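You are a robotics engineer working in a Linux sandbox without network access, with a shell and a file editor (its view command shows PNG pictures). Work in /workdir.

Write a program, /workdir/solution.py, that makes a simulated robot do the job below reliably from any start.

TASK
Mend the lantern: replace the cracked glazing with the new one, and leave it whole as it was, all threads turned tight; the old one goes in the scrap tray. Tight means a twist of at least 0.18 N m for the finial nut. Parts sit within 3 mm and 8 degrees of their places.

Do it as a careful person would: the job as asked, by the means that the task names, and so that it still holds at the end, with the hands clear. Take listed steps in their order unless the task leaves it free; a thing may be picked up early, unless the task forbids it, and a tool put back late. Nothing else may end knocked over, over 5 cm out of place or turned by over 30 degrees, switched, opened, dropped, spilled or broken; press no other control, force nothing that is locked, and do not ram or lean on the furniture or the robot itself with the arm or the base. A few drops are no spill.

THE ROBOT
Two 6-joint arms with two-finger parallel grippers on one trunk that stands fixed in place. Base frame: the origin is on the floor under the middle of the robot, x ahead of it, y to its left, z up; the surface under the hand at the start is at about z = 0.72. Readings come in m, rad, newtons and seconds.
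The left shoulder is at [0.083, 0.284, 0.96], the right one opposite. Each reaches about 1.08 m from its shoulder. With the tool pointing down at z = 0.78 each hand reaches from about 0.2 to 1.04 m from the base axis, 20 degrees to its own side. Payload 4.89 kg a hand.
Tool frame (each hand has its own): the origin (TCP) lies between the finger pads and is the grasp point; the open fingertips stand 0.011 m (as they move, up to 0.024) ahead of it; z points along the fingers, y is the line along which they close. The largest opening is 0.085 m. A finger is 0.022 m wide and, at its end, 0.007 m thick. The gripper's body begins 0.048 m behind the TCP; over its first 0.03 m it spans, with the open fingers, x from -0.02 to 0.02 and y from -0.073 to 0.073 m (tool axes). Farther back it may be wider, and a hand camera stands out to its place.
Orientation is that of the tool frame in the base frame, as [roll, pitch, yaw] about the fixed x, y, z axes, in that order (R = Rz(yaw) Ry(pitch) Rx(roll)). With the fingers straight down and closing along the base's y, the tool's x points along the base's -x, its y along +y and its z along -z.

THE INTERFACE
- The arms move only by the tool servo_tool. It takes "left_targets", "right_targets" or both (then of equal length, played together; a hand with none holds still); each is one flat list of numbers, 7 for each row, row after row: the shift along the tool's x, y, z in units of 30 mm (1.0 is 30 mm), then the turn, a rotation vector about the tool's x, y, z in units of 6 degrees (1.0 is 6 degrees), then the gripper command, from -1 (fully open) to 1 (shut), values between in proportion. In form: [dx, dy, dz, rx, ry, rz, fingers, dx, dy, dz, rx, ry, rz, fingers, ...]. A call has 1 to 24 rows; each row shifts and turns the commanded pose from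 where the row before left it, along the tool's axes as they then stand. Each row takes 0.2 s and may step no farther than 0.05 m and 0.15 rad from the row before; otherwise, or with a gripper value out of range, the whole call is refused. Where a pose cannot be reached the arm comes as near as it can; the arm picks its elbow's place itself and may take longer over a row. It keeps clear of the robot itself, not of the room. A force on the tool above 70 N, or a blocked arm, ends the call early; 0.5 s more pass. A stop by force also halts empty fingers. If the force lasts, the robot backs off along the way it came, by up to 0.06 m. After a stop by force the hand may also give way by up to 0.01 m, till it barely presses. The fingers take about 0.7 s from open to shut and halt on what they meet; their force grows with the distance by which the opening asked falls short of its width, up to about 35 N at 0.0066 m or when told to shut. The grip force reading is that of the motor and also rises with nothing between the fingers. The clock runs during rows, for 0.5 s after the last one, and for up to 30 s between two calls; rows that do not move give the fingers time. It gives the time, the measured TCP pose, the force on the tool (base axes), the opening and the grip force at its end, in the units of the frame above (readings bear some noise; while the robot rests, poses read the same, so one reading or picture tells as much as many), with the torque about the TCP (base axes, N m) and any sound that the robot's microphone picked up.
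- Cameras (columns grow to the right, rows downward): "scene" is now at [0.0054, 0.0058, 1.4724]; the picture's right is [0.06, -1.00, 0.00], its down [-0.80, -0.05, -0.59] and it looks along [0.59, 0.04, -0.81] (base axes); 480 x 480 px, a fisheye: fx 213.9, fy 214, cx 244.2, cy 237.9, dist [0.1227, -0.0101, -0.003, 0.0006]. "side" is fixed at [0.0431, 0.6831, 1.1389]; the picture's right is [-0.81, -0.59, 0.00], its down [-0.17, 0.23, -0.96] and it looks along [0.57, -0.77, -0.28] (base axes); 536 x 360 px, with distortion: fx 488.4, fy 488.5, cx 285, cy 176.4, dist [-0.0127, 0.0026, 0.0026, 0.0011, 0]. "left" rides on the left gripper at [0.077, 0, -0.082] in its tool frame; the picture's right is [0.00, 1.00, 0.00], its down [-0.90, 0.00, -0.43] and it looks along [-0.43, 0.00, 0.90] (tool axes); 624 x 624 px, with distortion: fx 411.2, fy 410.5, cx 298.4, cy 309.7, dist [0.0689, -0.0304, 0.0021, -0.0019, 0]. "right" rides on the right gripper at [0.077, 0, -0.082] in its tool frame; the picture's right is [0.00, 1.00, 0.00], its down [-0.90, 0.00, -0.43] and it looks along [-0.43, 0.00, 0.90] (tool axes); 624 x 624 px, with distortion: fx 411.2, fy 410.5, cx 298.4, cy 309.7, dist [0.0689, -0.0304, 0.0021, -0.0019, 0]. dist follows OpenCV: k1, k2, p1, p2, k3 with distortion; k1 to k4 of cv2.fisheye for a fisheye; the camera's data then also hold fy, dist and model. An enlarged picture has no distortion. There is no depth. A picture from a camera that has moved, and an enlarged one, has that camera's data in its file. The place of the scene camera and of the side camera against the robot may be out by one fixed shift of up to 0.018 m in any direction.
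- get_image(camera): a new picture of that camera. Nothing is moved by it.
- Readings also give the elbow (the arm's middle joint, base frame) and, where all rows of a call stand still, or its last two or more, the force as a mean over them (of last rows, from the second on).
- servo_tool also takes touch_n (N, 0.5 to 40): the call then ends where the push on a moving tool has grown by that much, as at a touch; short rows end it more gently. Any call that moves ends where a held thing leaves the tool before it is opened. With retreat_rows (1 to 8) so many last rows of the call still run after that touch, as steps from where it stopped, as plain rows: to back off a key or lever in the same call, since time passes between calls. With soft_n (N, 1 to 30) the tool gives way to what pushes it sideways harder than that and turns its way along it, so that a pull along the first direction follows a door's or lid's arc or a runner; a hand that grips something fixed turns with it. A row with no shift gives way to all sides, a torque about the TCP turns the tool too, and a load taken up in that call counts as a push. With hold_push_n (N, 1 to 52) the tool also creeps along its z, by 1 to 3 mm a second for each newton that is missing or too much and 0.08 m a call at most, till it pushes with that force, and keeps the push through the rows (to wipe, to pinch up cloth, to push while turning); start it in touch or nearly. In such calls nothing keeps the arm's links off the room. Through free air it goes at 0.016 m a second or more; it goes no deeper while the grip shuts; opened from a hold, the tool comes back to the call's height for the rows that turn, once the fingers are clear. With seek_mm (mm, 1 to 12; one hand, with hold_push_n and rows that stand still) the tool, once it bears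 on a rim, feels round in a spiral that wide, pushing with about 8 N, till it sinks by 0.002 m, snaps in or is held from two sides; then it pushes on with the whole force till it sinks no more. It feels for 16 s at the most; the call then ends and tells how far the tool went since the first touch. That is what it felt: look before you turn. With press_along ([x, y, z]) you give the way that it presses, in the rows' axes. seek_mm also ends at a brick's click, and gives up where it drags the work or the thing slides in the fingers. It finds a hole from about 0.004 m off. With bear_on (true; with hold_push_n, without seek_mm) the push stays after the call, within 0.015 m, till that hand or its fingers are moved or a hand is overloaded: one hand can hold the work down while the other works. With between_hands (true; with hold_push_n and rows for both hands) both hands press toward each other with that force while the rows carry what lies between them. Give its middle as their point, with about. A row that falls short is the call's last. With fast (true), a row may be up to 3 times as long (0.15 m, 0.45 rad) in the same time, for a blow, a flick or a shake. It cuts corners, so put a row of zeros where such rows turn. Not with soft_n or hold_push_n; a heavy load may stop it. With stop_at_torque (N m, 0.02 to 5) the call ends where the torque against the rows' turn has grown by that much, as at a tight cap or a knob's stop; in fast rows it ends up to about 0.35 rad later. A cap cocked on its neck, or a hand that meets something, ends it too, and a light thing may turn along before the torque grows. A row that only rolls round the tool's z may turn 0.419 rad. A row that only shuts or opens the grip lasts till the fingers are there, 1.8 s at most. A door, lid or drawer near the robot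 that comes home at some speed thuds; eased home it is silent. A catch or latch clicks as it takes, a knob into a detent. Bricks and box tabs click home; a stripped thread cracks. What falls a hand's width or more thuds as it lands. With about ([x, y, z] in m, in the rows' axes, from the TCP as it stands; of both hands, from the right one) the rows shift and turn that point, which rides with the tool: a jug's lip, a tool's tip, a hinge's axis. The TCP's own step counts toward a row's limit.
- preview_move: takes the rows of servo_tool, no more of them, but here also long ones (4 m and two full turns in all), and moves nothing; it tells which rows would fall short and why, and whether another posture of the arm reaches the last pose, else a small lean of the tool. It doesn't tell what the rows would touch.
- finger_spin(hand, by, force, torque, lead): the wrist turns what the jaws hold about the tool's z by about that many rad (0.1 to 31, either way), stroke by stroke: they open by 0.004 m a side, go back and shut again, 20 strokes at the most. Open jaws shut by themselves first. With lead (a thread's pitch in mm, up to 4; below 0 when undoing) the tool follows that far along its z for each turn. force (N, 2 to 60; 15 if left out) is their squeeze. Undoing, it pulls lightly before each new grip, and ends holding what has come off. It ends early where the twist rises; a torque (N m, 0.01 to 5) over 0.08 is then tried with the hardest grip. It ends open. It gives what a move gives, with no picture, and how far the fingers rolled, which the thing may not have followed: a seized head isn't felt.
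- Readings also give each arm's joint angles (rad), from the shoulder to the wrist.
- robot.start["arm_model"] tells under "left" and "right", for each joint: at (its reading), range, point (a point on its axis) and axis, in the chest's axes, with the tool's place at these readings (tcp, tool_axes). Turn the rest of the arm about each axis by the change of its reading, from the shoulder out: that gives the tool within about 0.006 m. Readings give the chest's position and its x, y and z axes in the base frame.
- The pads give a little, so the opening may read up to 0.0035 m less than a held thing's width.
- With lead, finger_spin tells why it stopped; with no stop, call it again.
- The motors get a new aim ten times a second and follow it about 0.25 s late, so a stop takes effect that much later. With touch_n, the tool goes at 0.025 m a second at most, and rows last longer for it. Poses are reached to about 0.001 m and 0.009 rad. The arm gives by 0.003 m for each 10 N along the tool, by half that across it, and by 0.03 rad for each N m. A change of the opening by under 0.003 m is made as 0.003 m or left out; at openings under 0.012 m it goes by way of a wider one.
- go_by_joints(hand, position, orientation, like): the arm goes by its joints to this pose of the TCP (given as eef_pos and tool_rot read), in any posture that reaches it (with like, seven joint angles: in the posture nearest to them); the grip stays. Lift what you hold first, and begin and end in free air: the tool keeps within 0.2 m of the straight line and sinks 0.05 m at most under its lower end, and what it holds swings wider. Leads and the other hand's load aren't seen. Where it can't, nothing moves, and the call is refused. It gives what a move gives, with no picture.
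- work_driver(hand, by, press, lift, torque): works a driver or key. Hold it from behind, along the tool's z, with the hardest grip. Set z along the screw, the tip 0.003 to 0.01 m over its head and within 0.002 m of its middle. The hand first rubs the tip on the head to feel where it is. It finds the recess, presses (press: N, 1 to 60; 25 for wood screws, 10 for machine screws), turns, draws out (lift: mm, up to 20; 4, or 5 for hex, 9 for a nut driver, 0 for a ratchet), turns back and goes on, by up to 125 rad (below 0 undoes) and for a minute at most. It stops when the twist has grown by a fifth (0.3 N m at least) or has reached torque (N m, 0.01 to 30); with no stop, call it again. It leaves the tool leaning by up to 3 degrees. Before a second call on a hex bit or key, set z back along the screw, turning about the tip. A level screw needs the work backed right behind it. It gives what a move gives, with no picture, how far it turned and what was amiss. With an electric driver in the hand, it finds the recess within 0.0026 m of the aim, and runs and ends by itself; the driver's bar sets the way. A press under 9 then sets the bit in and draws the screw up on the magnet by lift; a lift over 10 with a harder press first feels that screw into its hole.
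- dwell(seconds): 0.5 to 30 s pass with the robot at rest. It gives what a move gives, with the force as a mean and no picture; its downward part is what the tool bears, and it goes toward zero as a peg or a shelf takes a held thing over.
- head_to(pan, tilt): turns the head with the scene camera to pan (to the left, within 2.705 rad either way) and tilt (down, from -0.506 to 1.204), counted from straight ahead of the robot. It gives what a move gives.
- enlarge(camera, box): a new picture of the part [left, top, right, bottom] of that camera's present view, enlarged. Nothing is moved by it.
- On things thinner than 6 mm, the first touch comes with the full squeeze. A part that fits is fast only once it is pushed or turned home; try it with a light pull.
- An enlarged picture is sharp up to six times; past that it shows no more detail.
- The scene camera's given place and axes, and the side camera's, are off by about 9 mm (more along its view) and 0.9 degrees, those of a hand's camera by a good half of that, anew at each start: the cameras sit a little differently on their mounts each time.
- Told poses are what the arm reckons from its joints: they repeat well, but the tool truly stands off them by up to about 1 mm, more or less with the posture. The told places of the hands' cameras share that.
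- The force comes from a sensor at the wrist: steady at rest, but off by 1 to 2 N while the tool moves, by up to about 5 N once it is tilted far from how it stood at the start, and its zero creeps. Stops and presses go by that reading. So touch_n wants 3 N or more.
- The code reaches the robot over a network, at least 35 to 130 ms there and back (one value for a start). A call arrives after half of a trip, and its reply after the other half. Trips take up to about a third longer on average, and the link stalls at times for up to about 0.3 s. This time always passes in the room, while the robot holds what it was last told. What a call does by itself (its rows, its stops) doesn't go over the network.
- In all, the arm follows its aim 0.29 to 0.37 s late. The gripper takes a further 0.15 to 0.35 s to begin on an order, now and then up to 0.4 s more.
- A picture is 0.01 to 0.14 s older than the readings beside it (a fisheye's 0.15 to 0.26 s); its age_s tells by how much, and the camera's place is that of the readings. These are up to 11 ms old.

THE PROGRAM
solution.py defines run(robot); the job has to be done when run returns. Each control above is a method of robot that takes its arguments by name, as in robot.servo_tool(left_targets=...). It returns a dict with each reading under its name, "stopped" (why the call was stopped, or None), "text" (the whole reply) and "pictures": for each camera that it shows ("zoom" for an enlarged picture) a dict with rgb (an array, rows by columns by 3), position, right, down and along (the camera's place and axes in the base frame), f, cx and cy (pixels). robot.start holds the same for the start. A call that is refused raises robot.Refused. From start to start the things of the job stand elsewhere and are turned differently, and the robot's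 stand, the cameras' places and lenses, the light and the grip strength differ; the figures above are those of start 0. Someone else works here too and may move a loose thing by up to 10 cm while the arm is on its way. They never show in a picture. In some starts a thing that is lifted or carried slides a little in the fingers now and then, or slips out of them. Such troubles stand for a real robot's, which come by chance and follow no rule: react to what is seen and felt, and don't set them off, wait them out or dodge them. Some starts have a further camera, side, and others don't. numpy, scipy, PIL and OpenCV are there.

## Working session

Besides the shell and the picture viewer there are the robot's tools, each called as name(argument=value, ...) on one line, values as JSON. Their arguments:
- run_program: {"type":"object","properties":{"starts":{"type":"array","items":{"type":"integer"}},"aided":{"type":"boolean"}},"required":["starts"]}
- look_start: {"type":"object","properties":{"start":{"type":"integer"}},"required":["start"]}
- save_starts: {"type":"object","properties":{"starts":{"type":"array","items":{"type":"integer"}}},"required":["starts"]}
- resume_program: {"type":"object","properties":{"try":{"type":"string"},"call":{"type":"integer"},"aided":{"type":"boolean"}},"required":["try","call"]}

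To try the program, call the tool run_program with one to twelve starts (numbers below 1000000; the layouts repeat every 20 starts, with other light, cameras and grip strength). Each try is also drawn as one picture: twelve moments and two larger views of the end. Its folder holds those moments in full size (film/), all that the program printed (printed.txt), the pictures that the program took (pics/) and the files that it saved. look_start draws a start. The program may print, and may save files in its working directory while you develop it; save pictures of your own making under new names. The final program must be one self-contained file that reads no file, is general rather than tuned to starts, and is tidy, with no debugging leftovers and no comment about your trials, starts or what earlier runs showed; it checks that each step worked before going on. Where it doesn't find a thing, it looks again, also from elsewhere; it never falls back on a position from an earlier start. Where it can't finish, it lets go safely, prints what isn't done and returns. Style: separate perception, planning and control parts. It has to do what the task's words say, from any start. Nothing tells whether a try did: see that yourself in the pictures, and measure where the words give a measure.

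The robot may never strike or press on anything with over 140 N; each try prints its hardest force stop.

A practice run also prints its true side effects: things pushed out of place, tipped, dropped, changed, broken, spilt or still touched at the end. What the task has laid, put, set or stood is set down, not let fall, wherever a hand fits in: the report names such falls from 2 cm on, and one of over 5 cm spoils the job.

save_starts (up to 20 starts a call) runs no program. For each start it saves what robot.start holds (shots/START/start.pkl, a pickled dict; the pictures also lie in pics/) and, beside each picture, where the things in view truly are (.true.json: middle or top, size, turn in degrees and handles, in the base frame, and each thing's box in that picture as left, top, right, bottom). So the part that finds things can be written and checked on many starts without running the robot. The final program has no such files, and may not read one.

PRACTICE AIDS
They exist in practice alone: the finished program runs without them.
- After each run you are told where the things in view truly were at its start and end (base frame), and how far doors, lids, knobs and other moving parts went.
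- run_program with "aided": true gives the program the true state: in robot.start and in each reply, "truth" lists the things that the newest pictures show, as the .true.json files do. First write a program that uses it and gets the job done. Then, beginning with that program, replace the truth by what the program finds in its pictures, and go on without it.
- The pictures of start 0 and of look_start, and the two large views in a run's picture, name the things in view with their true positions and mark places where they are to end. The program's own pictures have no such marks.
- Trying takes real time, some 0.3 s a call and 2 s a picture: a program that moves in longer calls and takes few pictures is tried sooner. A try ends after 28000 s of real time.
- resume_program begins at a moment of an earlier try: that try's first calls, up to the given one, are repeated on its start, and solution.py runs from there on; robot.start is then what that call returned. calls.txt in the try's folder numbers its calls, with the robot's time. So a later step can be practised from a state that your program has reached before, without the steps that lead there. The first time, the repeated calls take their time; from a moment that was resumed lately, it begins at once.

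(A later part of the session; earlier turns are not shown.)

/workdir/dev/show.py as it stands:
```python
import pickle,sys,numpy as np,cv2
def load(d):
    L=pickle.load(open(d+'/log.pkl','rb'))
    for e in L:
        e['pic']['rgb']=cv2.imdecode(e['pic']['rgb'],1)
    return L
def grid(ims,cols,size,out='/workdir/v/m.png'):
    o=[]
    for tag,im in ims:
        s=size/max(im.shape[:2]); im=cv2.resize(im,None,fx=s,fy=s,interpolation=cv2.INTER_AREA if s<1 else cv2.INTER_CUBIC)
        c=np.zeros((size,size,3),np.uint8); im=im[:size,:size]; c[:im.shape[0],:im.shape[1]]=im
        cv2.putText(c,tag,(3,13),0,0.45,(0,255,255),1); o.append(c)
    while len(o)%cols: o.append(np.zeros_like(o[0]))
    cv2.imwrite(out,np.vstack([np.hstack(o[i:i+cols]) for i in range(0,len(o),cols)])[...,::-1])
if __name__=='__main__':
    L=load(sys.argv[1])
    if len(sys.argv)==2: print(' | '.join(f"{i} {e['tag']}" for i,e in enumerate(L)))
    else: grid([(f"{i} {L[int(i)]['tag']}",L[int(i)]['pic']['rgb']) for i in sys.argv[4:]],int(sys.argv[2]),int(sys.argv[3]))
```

View /workdir/v/m.png

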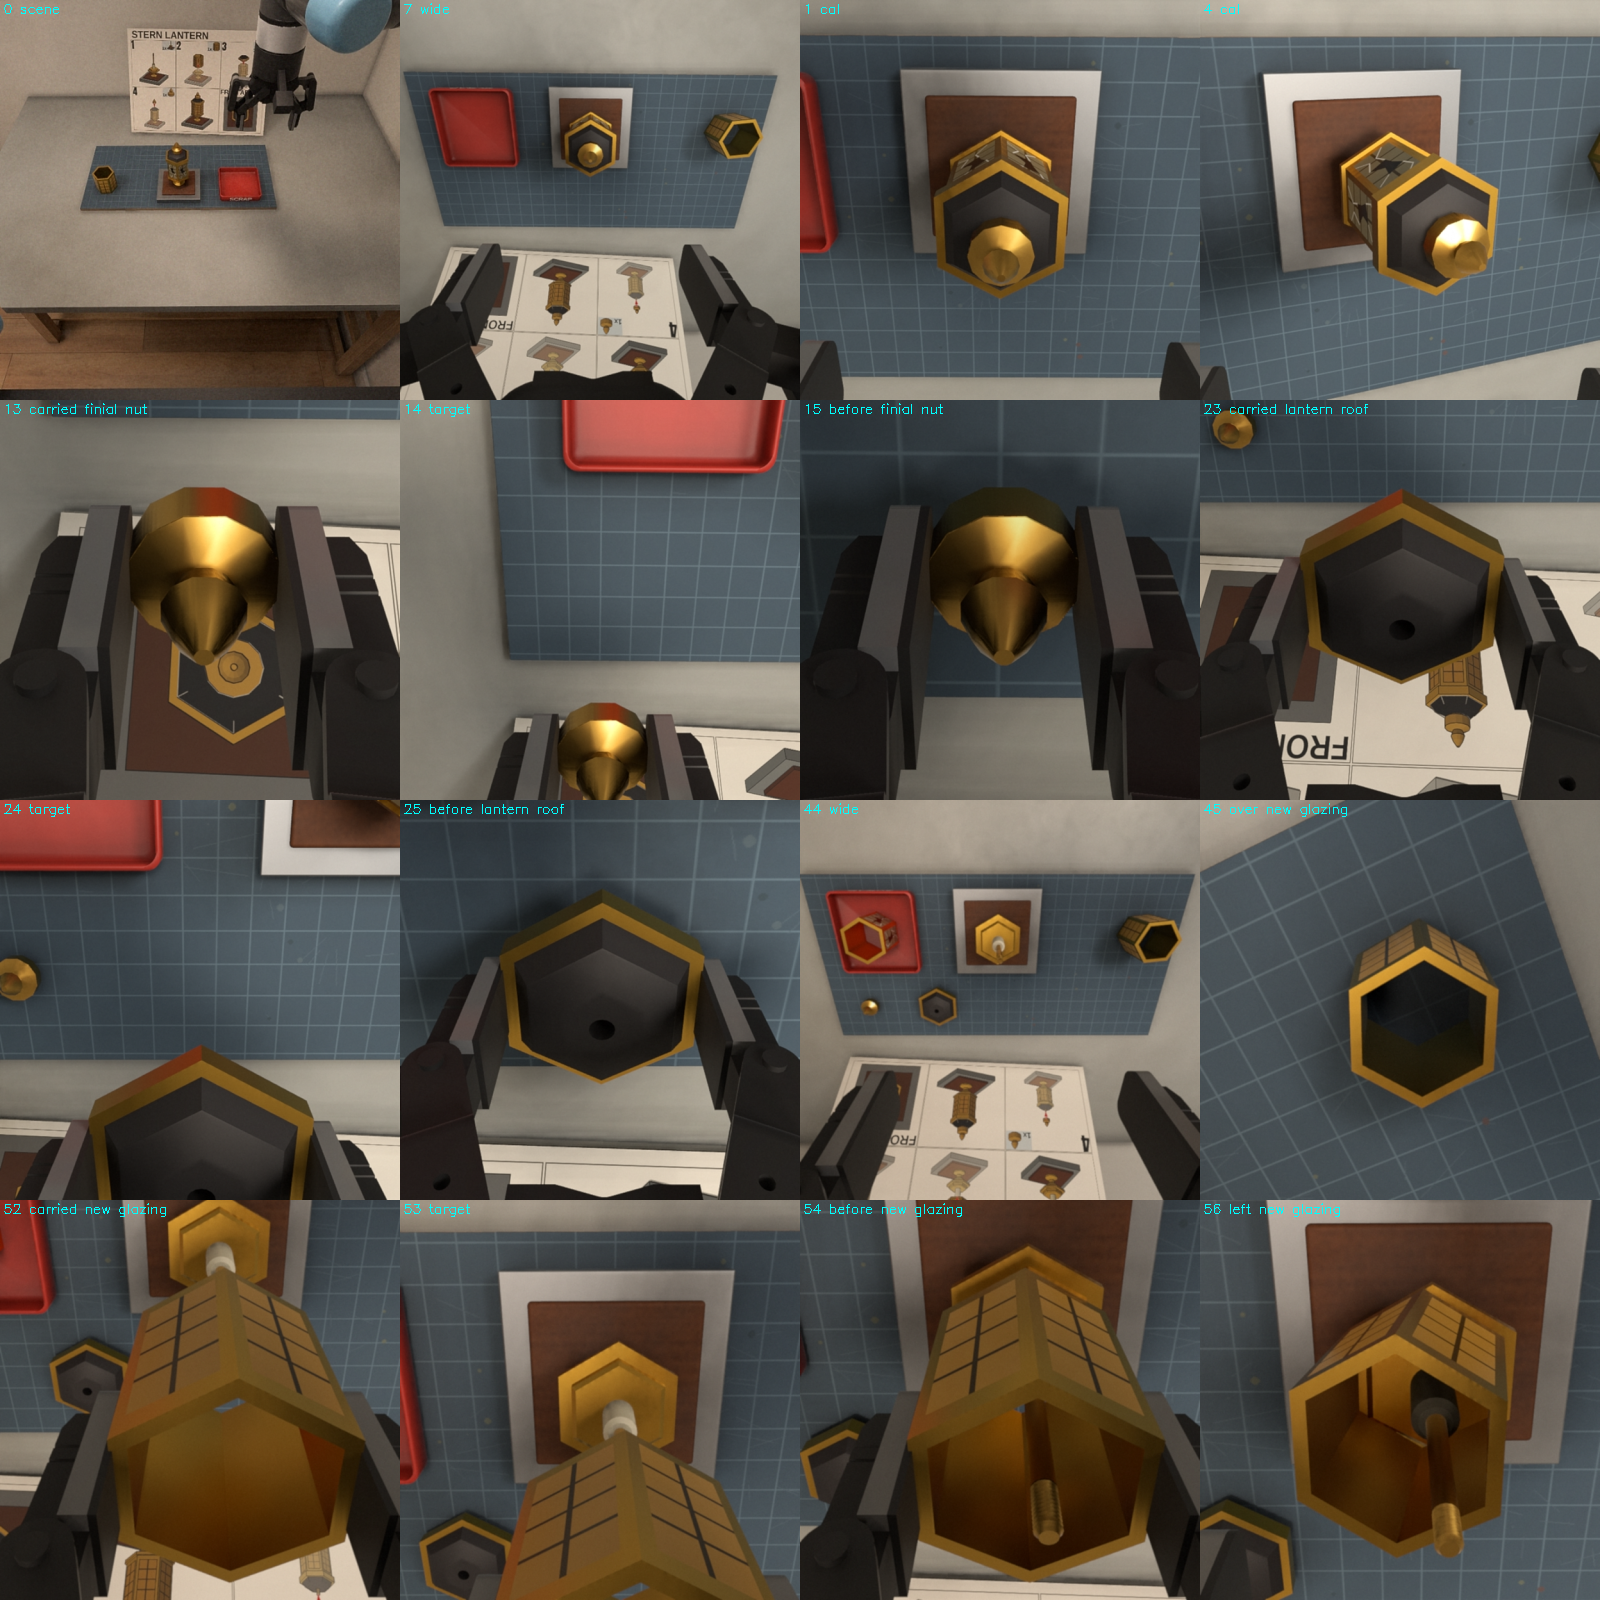

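```bash
cd /workdir; cat > /tmp/a.py <<'E'
import sys; sys.path.insert(0,'dev')
from show import *
import glob
ims=[]
for d in sorted(glob.glob('runs/009*')+glob.glob('runs/011*')):
    L=load(d)
    ims.append((d[9:],L[0]['pic']['rgb']))
grid(ims,6,270)
for k in range(20):
    s=pickle.load(open(f'shots/{k}/start.pkl','rb')); print(k,s['left_eef_pos'],s['right_eef_pos'],s['left_tool_rot'],s['right_tool_rot'],s['chest position'])
print(s.keys()); print(s['arm_model']['right'])
E
python3 /tmp/a.py; grep -n -i preview runs/*/printed.txt | head -5
```

```text
0 [0.5034, 0.3598, 1.1332] [0.6072, -0.1612, 1.0725] [-3.141, 0.0, 3.141] [-3.141, 0.0, -3.141] [-0.0002, -0.0001, 0.9599]
1 [0.5209, 0.207, 1.0422] [0.6215, -0.3523, 1.1196] [-3.142, 0.0, -3.142] [3.142, 0.0, 3.141] [-0.0001, 0.0002, 0.96]
2 [0.5757, 0.1627, 1.1332] [0.6262, -0.2608, 1.0559] [-3.14, -0.002, 3.142] [3.142, 0.0, 3.142] [0.0, -0.0, 0.96]
3 [0.5524, 0.0944, 1.0381] [0.6554, -0.4454, 1.0562] [-3.141, 0.0, -3.14] [3.142, -0.002, -3.138] [-0.0, 0.0, 0.9599]
4 [0.6042, 0.3065, 1.0453] [0.5402, -0.1505, 1.0333] [3.14, -0.002, 3.14] [3.141, 0.0, -3.141] [0.0, -0.0001, 0.9599]
5 [0.625, 0.2895, 1.0675] [0.5455, -0.1296, 1.1382] [-3.141, 0.0, 3.141] [-3.141, -0.002, 3.141] [0.0002, -0.0002, 0.9601]
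6 [0.5945, 0.2748, 1.1363] [0.5429, -0.1386, 1.061] [3.142, 0.002, 3.142] [3.142, 0.0, -3.141] [-0.0001, 0.0001, 0.9601]
7 [0.5522, 0.095, 1.0589] [0.5235, -0.3504, 1.1235] [3.141, 0.0, -3.14] [3.142, 0.002, -3.14] [-0.0001, 0.0, 0.96]
8 [0.5477, 0.1186, 1.0717] [0.5546, -0.3644, 1.0657] [3.142, 0.0, 3.141] [-3.141, 0.0, -3.142] [-0.0001, 0.0003, 0.96]
9 [0.6379, 0.3329, 1.1097] [0.5627, -0.1984, 1.1124] [3.142, 0.0, -3.141] [-3.14, 0.002, 3.136] [-0.0, -0.0, 0.9599]
10 [0.6183, 0.2109, 1.0634] [0.5334, -0.3412, 1.0979] [-3.141, 0.0, -3.14] [3.142, 0.0, -3.14] [0.0, 0.0001, 0.9601]
11 [0.5408, 0.3023, 1.1177] [0.5384, -0.155, 1.1311] [-3.138, 0.002, -3.138] [3.14, -0.003, -3.14] [0.0001, 0.0001, 0.96]
12 [0.6155, 0.1946, 1.1187] [0.5854, -0.3046, 1.1272] [-3.14, -0.002, -3.14] [3.142, 0.0, -3.14] [0.0, 0.0, 0.9601]
13 [0.5243, 0.1987, 1.1205] [0.5107, -0.2315, 1.1315] [-3.142, 0.0, -3.141] [-3.141, 0.002, 3.141] [-0.0001, 0.0, 0.96]
14 [0.6715, 0.3314, 1.0757] [0.5437, -0.136, 1.0718] [-3.141, 0.0, -3.141] [3.142, 0.0, -3.14] [-0.0001, -0.0001, 0.9598]
15 [0.5554, 0.2297, 1.1192] [0.5252, -0.1955, 1.1204] [-3.142, 0.0, -3.141] [3.14, 0.0, -3.142] [-0.0001, -0.0, 0.9601]
16 [0.5804, 0.2923, 1.0875] [0.5068, -0.2389, 1.0733] [-3.139, 0.0, -3.141] [3.142, -0.001, -3.142] [-0.0001, -0.0001, 0.9601]
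17 [0.4981, 0.2569, 1.0924] [0.5993, -0.2704, 1.0827] [-3.142, 0.0, 3.142] [-3.142, 0.0, -3.141] [-0.0001, -0.0001, 0.9597]
18 [0.5743, 0.1841, 1.0834] [0.6314, -0.4171, 1.0892] [-3.141, 0.0, -3.142] [3.142, 0.0, -3.142] [-0.0001, -0.0001, 0.9601]
19 [0.5342, 0.1692, 1.0399] [0.6395, -0.3501, 1.0315] [3.142, 0.0, -3.14] [-3.142, 0.0, -3.14] [0.0, -0.0002, 0.9601]
dict_keys(['stopped', 'text', 't', 'left_eef_pos', 'left_tool_rot', 'left_wrist_force', 'left_torque', 'left_width', 'left_finger_force', 'left_joint angles', 'left_elbow', 'right_eef_pos', 'right_tool_rot', 'right_wrist_force', 'right_torque', 'right_width', 'right_finger_force', 'right_joint angles', 'right_elbow', 'chest position', 'chest axes', 'head pan, tilt', 'pictures', 'arm_model'])
{'at': [-0.11222, 0.21241, 0.0, 1.62141, 1.83347, 1.5708, -0.11327], 'range': [[-2.96706, 2.96706], [-1.65806, 1.95477], [0.0, 0.0], [0.03491, 2.86234], [-1.15192, 4.76475], [-2.96706, 2.96706], [-3.05433, 3.05433]], 'point': [[0.06, -0.42, 0.0], [0.0754, -0.2829, 0.0], [0.0754, -0.2829, 0.0], [0.1498, -0.4231, 0.4154], [0.526, -0.4654, 0.3135], [0.5402, -0.3392, 0.3135], [0.6395, -0.3504, 0.2135]], 'axis': [[0.0, 0.0, 1.0], [0.1119, 0.9937, 0.0], [0.0, 0.0, 0.0], [0.1119, 0.9937, 0.0], [-0.1119, -0.9937, 0.0], [-0.9937, 0.1119, 0.0003], [-0.0003, 0.0, -1.0]], 'slides': [False, False, False, False, False, False, False], 'tcp': [0.6395, -0.3504, 0.0715], 'tool_axes': [[-1.0, -0.0011, 0.0003], [-0.0011, 1.0, 0.0], [-0.0003, 0.0, -1.0]]}
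```

View /workdir/v/m.png

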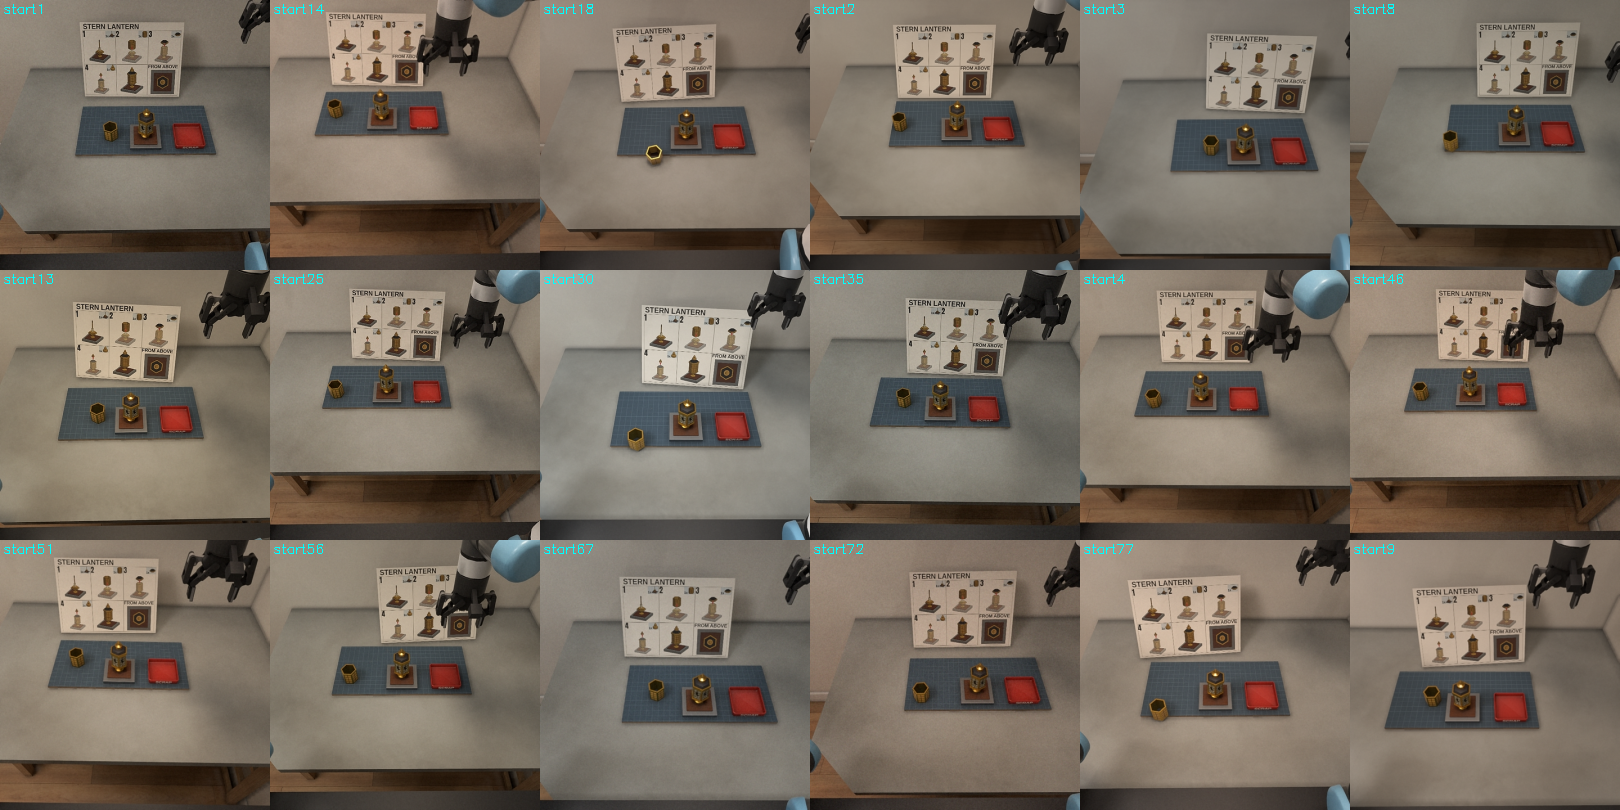

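```bash
cd /workdir; cat > /tmp/a.py <<'E'
import sys; sys.path.insert(0,'dev')
from show import *
import glob
def masks(rgb):
    im=cv2.GaussianBlur(rgb.astype(np.float32),(0,0),1.2)+10
    l=np.log(im); warm=l[...,0]-l[...,1]; yel=l[...,1]-l[...,2]
    grey=(np.hypot(warm,yel)<0.4)&(im[...,1]>np.percentile(im[...,1],60))
    w0,y0=np.median(warm[grey]),np.median(yel[grey])
    warm=warm-w0; yel=yel-y0
    blue=(warm+yel<-0.25)
    gold=(yel>0.42)&(warm<0.62*yel)
    red=(warm>0.6)&(yel<0.4*warm)
    return blue,gold,red,(w0,y0)
ims=[]
for d in sorted(glob.glob('runs/009*')+glob.glob('runs/011*'))[::2]:
    L=load(d)
    for e in [L[0]]+[e for e in L if e['tag']=='wide']:
        b,g,r,w=masks(e['pic']['rgb']); im=e['pic']['rgb'].copy()//2
        im[b]=(0,0,255); im[g]=(255,255,0); im[r]=(255,0,0)
        ims.append((d[9:]+' %.2f %.2f'%w,im))
grid(ims[:24],6,270)
E
python3 /tmp/a.py
cat > solution.py <<'E'
def run(robot):
    r=robot.preview_move(right_targets=[0,0,1,0,0,0,-1, -30,0,0,0,0,0,-1]); print({k:v for k,v in r.items() if k!='pictures'})
    r=robot.preview_move(right_targets=[0,0,1,0,0,0,-1, -3,0,0,0,0,3,-1]); print({k:v for k,v in r.items() if k!='pictures'})
    r=robot.preview_move(right_targets=[0,0,0,0,0,20,-1, 0,0,0,0,0,20,-1]); print({k:v for k,v in r.items() if k!='pictures'})
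    r=robot.preview_move(right_targets=[0,17,0,0,0,0,-1]); print({k:v for k,v in r.items() if k!='pictures'})
    r=robot.head_to(pan=0,tilt=0.9); print(list(r.keys()),list(r['pictures']))
    r=robot.get_image(camera='right'); print(list(r.keys()),{k:v for k,v in r['pictures']['right'].items() if k!='rgb'})
    r=robot.enlarge(camera='right',box=[0,0,624,624]); print({k:v for k,v in r['pictures']['zoom'].items() if k!='rgb'})
    r=robot.dwell(seconds=0.5); print(r['text'])
E
```

```text
(no output)
```

View /workdir/v/m.png

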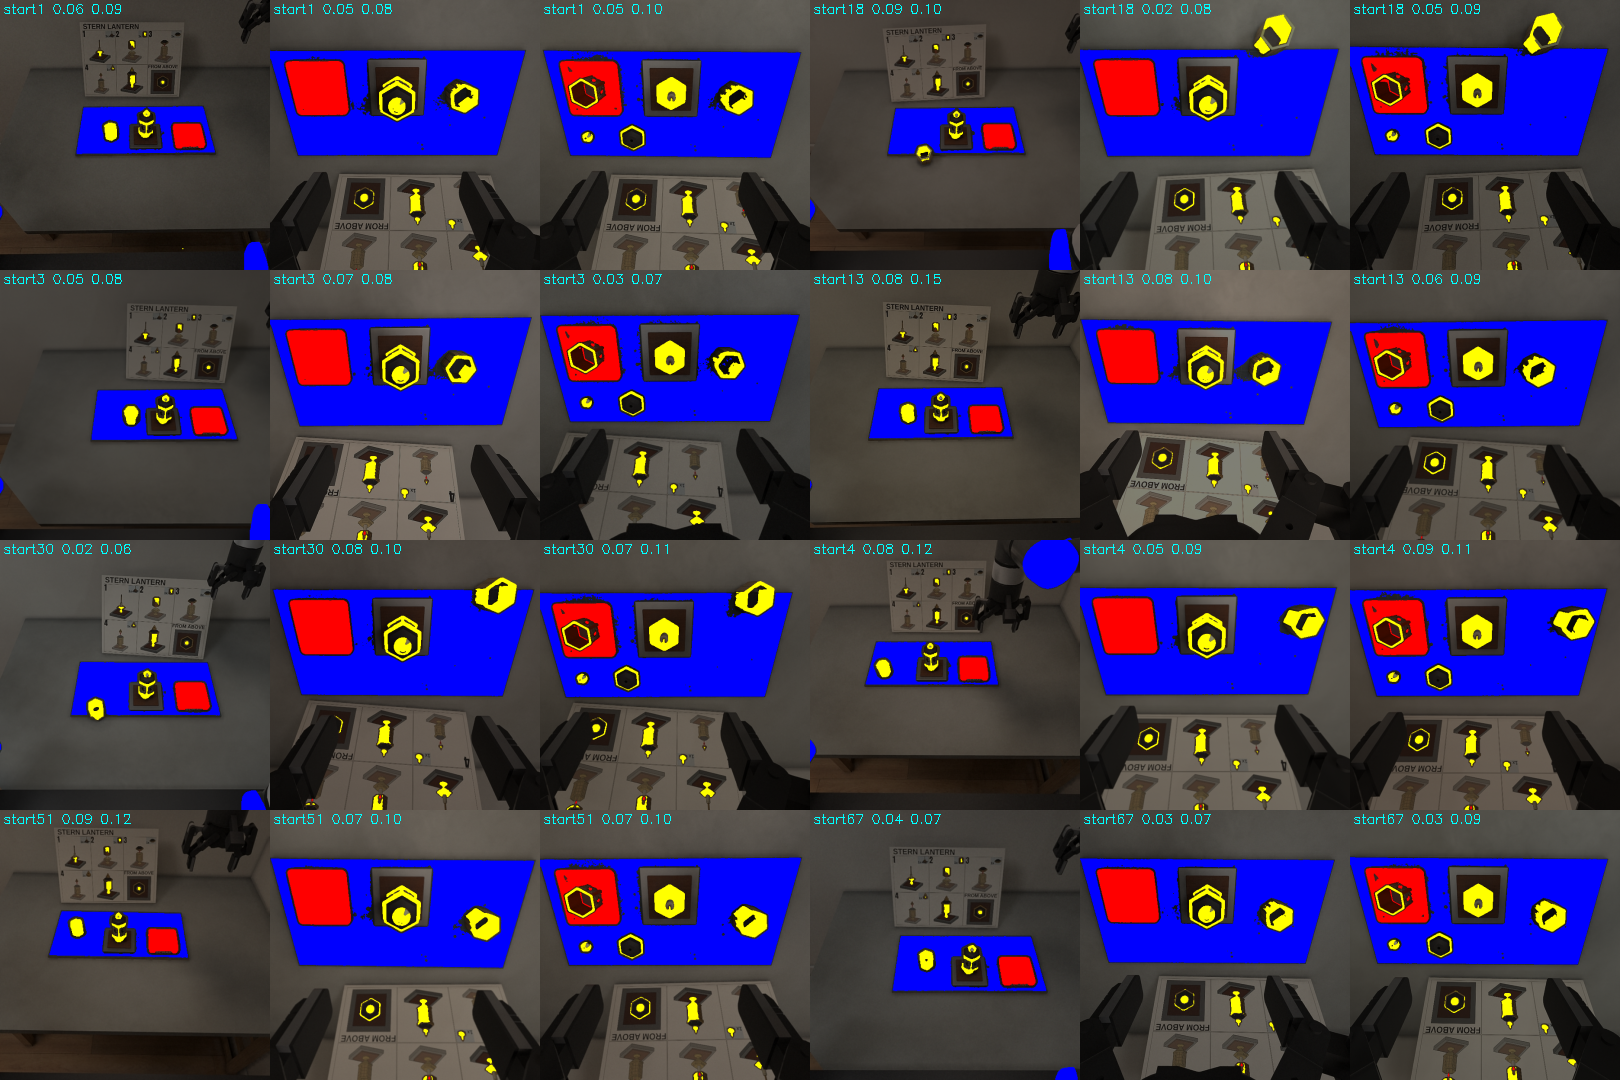

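run_program(starts=[0], aided=true)

```text
start 0: the program ran to its end; ended at 3 s after 8 calls; force stops 0; side effects: none; picture: runs/012_start0/film.png
truly, at the start (base frame, m): new glazing middle [0.504, 0.278, 0.757], turned 34.0 degrees; lantern roof middle [0.49, 0.05, 0.846], turned -90.0 degrees; finial nut middle [0.49, 0.05, 0.874], turned -90.0 degrees; cracked glazing middle [0.49, 0.05, 0.811], turned -90.0 degrees; lantern scrap top [0.49, -0.115, 0.733], turned -90.0 degrees; scrap tray middle [0.49, -0.115, 0.74], turned -90.0 degrees; lantern foot middle [0.49, 0.05, 0.799], turned -90.0 degrees; stern lantern board middle [0.54, 0.05, 0.724], turned -90.0 degrees; stern lantern leaflet middle [0.818, 0.104, 0.853], turned -86.0 degrees
truly, at the end (base frame, m): new glazing middle [0.504, 0.278, 0.757], turned 34.0 degrees; lantern roof middle [0.49, 0.05, 0.846], turned -90.0 degrees; finial nut middle [0.49, 0.05, 0.874], turned -90.0 degrees; cracked glazing middle [0.49, 0.05, 0.811], turned -90.0 degrees; lantern scrap top [0.49, -0.115, 0.733], turned -90.0 degrees; scrap tray middle [0.49, -0.115, 0.74], turned -90.0 degrees; lantern foot middle [0.49, 0.05, 0.799], turned -90.0 degrees; stern lantern board middle [0.54, 0.05, 0.724], turned -90.0 degrees; stern lantern leaflet middle [0.818, 0.104, 0.853], turned -86.0 degrees
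.839]}, {'name': 'lantern scrap', 'top': [0.49, -0.115, 0.733], 'size': [0.104, 0.104], 'yaw': -90.0}, {'name': 'scrap tray', 'centre': [0.49, -0.115, 0.74], 'size': [0.11, 0.11, 0.022], 'yaw': -90.0, 'tilt': 0, 'foot_top_z': [0.729, 0.751]}, {'name': 'lantern foot', 'centre': [0.49, 0.05, 0.799], 'size': [0.116, 0.116, 0.14], 'yaw': -90.0, 'tilt': 0, 'foot_top_z': [0.729, 0.869]}, {'name': 'stern lantern board', 'centre': [0.54, 0.05, 0.724], 'size': [0.52, 0.25, 0.009], 'yaw': -90.0, 'tilt': 0, 'foot_top_z': [0.72, 0.729]}, {'name': 'stern lantern leaflet', 'centre': [0.818, 0.104, 0.853], 'size': [0.42, 0.193, 0.265], 'yaw': -86.0, 'tilt': 0, 'foot_top_z': [0.72, 0.985]}]}
['stopped', 'text', 't', 'left_eef_pos', 'left_tool_rot', 'left_wrist_force', 'left_torque', 'left_width', 'left_finger_force', 'left_joint angles', 'left_elbow', 'right_eef_pos', 'right_tool_rot', 'right_wrist_force', 'right_torque', 'right_width', 'right_finger_force', 'right_joint angles', 'right_elbow', 'chest position', 'chest axes', 'head pan, tilt', 'truth', 'pictures'] []
['stopped', 'text', 'taken', 'truth', 'pictures'] {'position': array([ 0.5308, -0.1612,  1.1537]), 'right': array([ 1.4e-03,  1.0e+00, -4.0e-04]), 'down': array([ 0.9024, -0.001 ,  0.431 ]), 'along': array([ 0.431 , -0.001 , -0.9024]), 'f': 411.2, 'cx': 298.4, 'cy': 309.7, 'fy': 410.5, 'dist': array([ 0.0689, -0.0304,  0.0021, -0.0019,  0.    ]), 'model': 'radial', 'age_s': 0.023}
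{'position': array([ 0.5308, -0.1612,  1.1537]), 'right': array([ 1.4e-03,  1.0e+00, -4.0e-04]), 'down': array([ 0.9024, -0.001 ,  0.431 ]), 'along': array([ 0.431 , -0.001 , -0.9024]), 'f': 422.2, 'cx': 297.6, 'cy': 311.1, 'age_s': 0.037}
t: 2.7
left_eef_pos: [0.5033, 0.3597, 1.1332]
left_tool_rot: [-3.141, 0.0, 3.141]
left_wrist_force: [-0.2, 0.0, -0.3]
left_mean force: [0.03, -0.01, 0.01]
left_torque: [0.0, -0.03, 0.0]
left_width: 0.0853
left_finger_force: 0.0
left_joint angles: [-0.169, -0.154, 0.0, 1.737, 1.583, 1.571, -0.168]
left_elbow: [-0.0032, 0.4021, 1.3798]
right_eef_pos: [0.6072, -0.1613, 1.0725]
right_tool_rot: [-3.141, 0.0, -3.141]
right_wrist_force: [0.1, 0.0, -0.1]
right_mean force: [0.01, 0.05, -0.04]
right_torque: [0.0, 0.01, 0.0]
right_width: 0.0853
right_finger_force: 0.0
right_joint angles: [0.218, 0.244, 0.0, 1.475, 1.719, 1.571, 0.218]
right_elbow: [0.159, -0.3908, 1.3719]
chest position: [-0.0002, -0.0001, 0.9599]
chest axes: [[1.0, 0.0, 0.0], [0.0, 1.0, 0.0], [0.0, 0.0, 1.0]]
head pan, tilt: [0.002, 0.902]
```

```bash
cd /workdir; head -4 runs/012_start0/printed.txt | sed "s/'truth'.*//" | cut -c1-900; python3 - <<'E'
import pickle,numpy as np,json
for k in range(20):
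    T={x['name']:x for x in (lambda j: j if isinstance(j,list) else j['things'] if 'things' in j else list(j.values())[0])(json.load(open([f for f in __import__('glob').glob(f'shots/{k}/pics/*scene*.true.json')][0])))}
    try:
        b=T['stern lantern board'];l=T['stern lantern leaflet']
        print(k,b['yaw'],(np.array(l['centre'])-b['centre']).round(3),l['yaw'],l['size'])
    except KeyError as e: print(k,e)
E
```

```text
{'stopped': None, 'text': 'right hand would fall short: row 2 (row 2: joint 3 at its end (1 is at the shoulder); short by 0.626 m and 0.0 rad; no clear posture reaches the last pose from here)', 'right hand would fall short': 'row 2 (row 2: joint 3 at its end (1 is at the shoulder); short by 0.626 m and 0.0 rad; no clear posture reaches the last pose from here)', 
{'stopped': None, 'text': 'every row is in reach', 'every row is in reach': '', 
{'stopped': None, 'text': 'right hand would fall short: row 2 (row 2: joint 6 at its end (1 is at the shoulder); short by 0.001 m and 1.344 rad; another posture of the arm reaches the last pose)', 'right hand would fall short': 'row 2 (row 2: joint 6 at its end (1 is at the shoulder); short by 0.001 m and 1.344 rad; another posture of the arm reaches the last pose)', 
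{'stopped': None, 'text': 'right hand would fall short: row 1 (row 1: joint 3 at its end (1 is at the shoulder); short by 0.121 m and 0.0 rad; no clear posture reaches the last pose from here)', 'right hand would fall short': 'row 1 (row 1: joint 3 at its end (1 is at the shoulder); short by 0.121 m and 0.0 rad; no clear posture reaches the last pose from here)', 
0 -90.0 [0.278 0.054 0.129] -86.0 [0.42, 0.193, 0.265]
1 'stern lantern leaflet'
2 'stern lantern leaflet'
3 -90.0 [ 0.272 -0.076  0.129] -95.0 [0.42, 0.193, 0.265]
4 'stern lantern leaflet'
5 'stern lantern leaflet'
6 'stern lantern leaflet'
7 -90.0 [0.268 0.076 0.129] -91.0 [0.42, 0.193, 0.265]
8 'stern lantern leaflet'
9 'stern lantern board'
10 -90.0 [ 0.255 -0.043  0.129] -95.0 [0.42, 0.193, 0.265]
11 'stern lantern board'
12 'stern lantern board'
13 'stern lantern leaflet'
14 'stern lantern leaflet'
15 'stern lantern board'
16 'stern lantern leaflet'
17 'stern lantern board'
18 'stern lantern leaflet'
19 -90.0 [0.249 0.067 0.129] -91.0 [0.42, 0.193, 0.265]
```

```bash
cd /workdir; grep -n -A42 "def screw" dev/aided.py | cut -c1-220; cut -c1-200 runs/009_start2/printed.txt | tail -32; cut -c1-200 runs/011_start4/out.txt | sed -n 1,14p
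```

```text
screw      t296.1 [0.64, -0.0496, 0.8905] y-143.9 tl[ 0.1 -0.1] F[3.1, 0.5, 0.6] T[0.06, -0.11, 0.01] w0.0253 ff34.8  
    screw 
screw      t308.8 [0.6395, -0.0499, 0.8887] y-144.0 tl[-0.1  0.1] F[0.0, -0.3, 0.9] T[0.06, 0.01, -0.01] w0.0253 ff34.4  
    screw 
screw      t321.8 [0.6397, -0.0498, 0.8883] y-143.7 tl[-0. -0.] F[0.4, -0.5, 0.5] T[0.09, 0.07, -0.01] w0.0253 ff34.3  
    screw 
screw      t334.3 [0.6395, -0.0499, 0.8875] y-144.0 tl[-0.   0.1] F[0.3, 0.3, 1.4] T[0.01, -0.02, 0.0] w0.0253 ff34.5  
    screw 
END OF FAST
screw      t357.9 [0.6394, -0.05, 0.8863] y-143.4 tl[0. 0.] F[0.0, -0.9, 1.1] T[0.13, 0.03, -0.01] w0.0253 ff34.8  
    screw 
51.0 -90.0
screw      t374.1 [0.6397, -0.0497, 0.8855] y19.4 tl[ 0.1 -0.2] F[0.2, 0.1, 0.3] T[-0.03, -0.05, -0.12] w0.0253 ff34.9 stopped in row 14 (right hand): the torque grew by the amount asked; the commande
    screw 
-117.0 -90.0
tight      t375.6 [0.6397, -0.0497, 0.8855] y17.7 tl[ 0.1 -0.2] F[-0.5, 0.0, 0.0] T[0.0, -0.05, 0.14] w0.0253 ff34.9  
-118.0 -90.0
tight      t377.1 [0.6397, -0.0497, 0.8855] y15.6 tl[ 0.  -0.2] F[-0.2, -0.2, 0.4] T[0.05, -0.02, 0.14] w0.0253 ff35.0  
-120.0 -90.0
tight      t378.7 [0.6397, -0.0497, 0.8855] y13.1 tl[ 0.1 -0.2] F[-0.2, -0.8, 0.4] T[-0.08, -0.04, 0.15] w0.0253 ff34.8  
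-122.0 -90.0
tight      t380.2 [0.6397, -0.0497, 0.8855] y10.9 tl[-0.  -0.2] F[0.1, -1.4, 0.8] T[0.14, 0.03, 0.2] w0.0253 ff34.6  
-124.0 -90.0
tight      t381.7 [0.6397, -0.0497, 0.8855] y8.5 tl[ 0.1 -0.2] F[0.2, -0.9, 0.0] T[0.12, 0.03, 0.2] w0.0253 ff34.4  
-126.0 -90.0
tight      t383.2 [0.6397, -0.0497, 0.8855] y6.4 tl[-0.  -0.2] F[-0.3, -1.1, 0.6] T[0.1, -0.04, 0.22] w0.0253 ff34.4  
-127.0 -90.0
tight      t384.8 [0.6397, -0.0497, 0.8855] y4.3 tl[ 0.  -0.2] F[0.2, -0.6, 0.2] T[0.11, -0.01, 0.25] w0.0253 ff35.0  
-129.0 -90.0
tight      t386.3 [0.6397, -0.0497, 0.8855] y1.8 tl[ 0.  -0.2] F[0.3, -1.0, 0.6] T[0.09, 0.06, 0.29] w0.0253 ff34.7  
-131.0 -90.0
    end 
    cal stern lantern leaflet [0.975, 0.036, 0.853] -91.0 0
    cal 
    cal 
    cal 
    cal 
    cal 
    wide 
    over finial nut 
    near finial nut 
    at finial nut 
grip finial nut t34.7 [0.64, 0.0502, 0.8861] y-136.2 tl[-0.1 -0.1] F[0.1, -0.5, 0.5] T[0.02, -0.05, 0.0] w0.0254 ff38.2  
    grip finial nut 
pull       t96.5 [0.64, 0.0498, 0.8916] y193.8 tl[-0.1  0.2] F[0.1, 0.2, -8.7] T[0.01, 0.0, 0.03] w0.0254 ff38.4  
pull       t110.7 [0.6399, 0.0502, 0.8945] y193.8 tl[0.1 0. ] F[-0.1, -0.1, -0.4] T[0.02, -0.01, -0.02] w0.0254 ff38.8  
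```

```bash
cd /workdir; grep -n -B8 -A26 "'screw'" dev/aided.py | cut -c1-200; cut -c1-200 runs/009_start2/printed.txt | tail -44 | head -13
```

```text
63-    b.up(0.95); b.go([0.33,0.68,1.1],0.5)
64-    a.go([*L,0.95],0,hold=1); a.look('over '+G,C(G),0.08)
65-    pick(a,Rf,0.012,lambda:hexyaw(Rf),0.085)
66-    put(a,Rf,C(F)[:2],0.846,hexyaw(F),0.93,0.085)
67-    pick(a,N,0.012,lambda:0,0.05)
68-    put(a,N,C(F)[:2],0.880,0,0.93,0)
69-    a.grip(gcmd(0.04)); a.go([*C(F)[:2],0.892]); a.turn(a.mid+2.88)
70-    for k in range(5):
71:        a.grip(1); a.up(a.cp[2]-0.001); a.roll(np.radians(330),stop_at_torque=0.1); a.show('screw'); a.look('screw',C(N),0.05)
72-        a.grip(gcmd(0.04)); a.turn(a.mid+2.88)
73-    print('END OF FAST')
74-    for k in range(3):
75:        a.grip(1); a.up(a.cp[2]-0.001); a.roll(np.radians(330),step=0.08,stop_at_torque=0.1); a.show('screw'); a.look('screw',C(N),0.05); print(W[N]['yaw'],W[F]['yaw'])
76-        if a.last['stopped']: break
77-        a.grip(gcmd(0.04)); a.turn(a.mid+2.88)
78-    for k in range(8):
79:        a.roll(0.04,step=0.02,hold=2); a.show('tight'); a.look('screw',C(N),0.05,quiet=True); print(W[N]['yaw'],W[F]['yaw'])
80-        if abs(a.torque[2])>0.3: break
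81-    a.grip(gcmd(0.04)); a.up(0.95,hold=1); a.look('end',C(Rf),0.08)
82-def run(robot):
83-    try: job(robot)
84-    except RuntimeError as e: print('FAILED',e)
85-    finally: save()
    at finial nut 
grip finial nut t264.3 [0.7553, -0.2497, 0.7573] y0.1 tl[-0.4 -0. ] F[-0.4, -0.5, 1.3] T[0.1, -0.06, -0.01] w0.0253 ff34.4  
    grip finial nut 
    lifted finial nut finial nut [0.756, -0.249, 0.918] -135.0 1 inhand [-1.  0. 13.]
    carried finial nut finial nut [0.641, -0.049, 0.917] -135.0 1 inhand [-1. -0. 13.]
    target 
    before finial nut finial nut [0.64, -0.05, 0.9] -135.0 1 inhand [-1. -1. 13.]
STOP       t273.8 [0.6395, -0.0494, 0.8932] y0.1 tl[-0.4  0.1] F[-0.2, -0.8, 0.8] T[0.05, -0.01, -0.02] w0.0253 ff34.4 stopped in row 9 (right hand): the force on the tool changed by as much as was as
put        t273.8 [0.6395, -0.0494, 0.8932] y0.1 tl[-0.4  0.1] F[-0.2, -0.8, 0.8] T[0.05, -0.01, -0.02] w0.0253 ff34.4 stopped in row 9 (right hand): the force on the tool changed by as much as was as
    down finial nut finial nut [0.64, -0.05, 0.88] -135.0 0 inhand [-1. -1. 13.]
screw      t284.3 [0.6396, -0.05, 0.8912] y-143.5 tl[0. 0.] F[0.2, -0.1, 1.0] T[-0.02, 0.02, 0.01] w0.0256 ff34.9  
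    screw 
screw      t296.1 [0.64, -0.0496, 0.8905] y-143.9 tl[ 0.1 -0.1] F[3.1, 0.5, 0.6] T[0.06, -0.11, 0.01] w0.0253 ff34.8  
```

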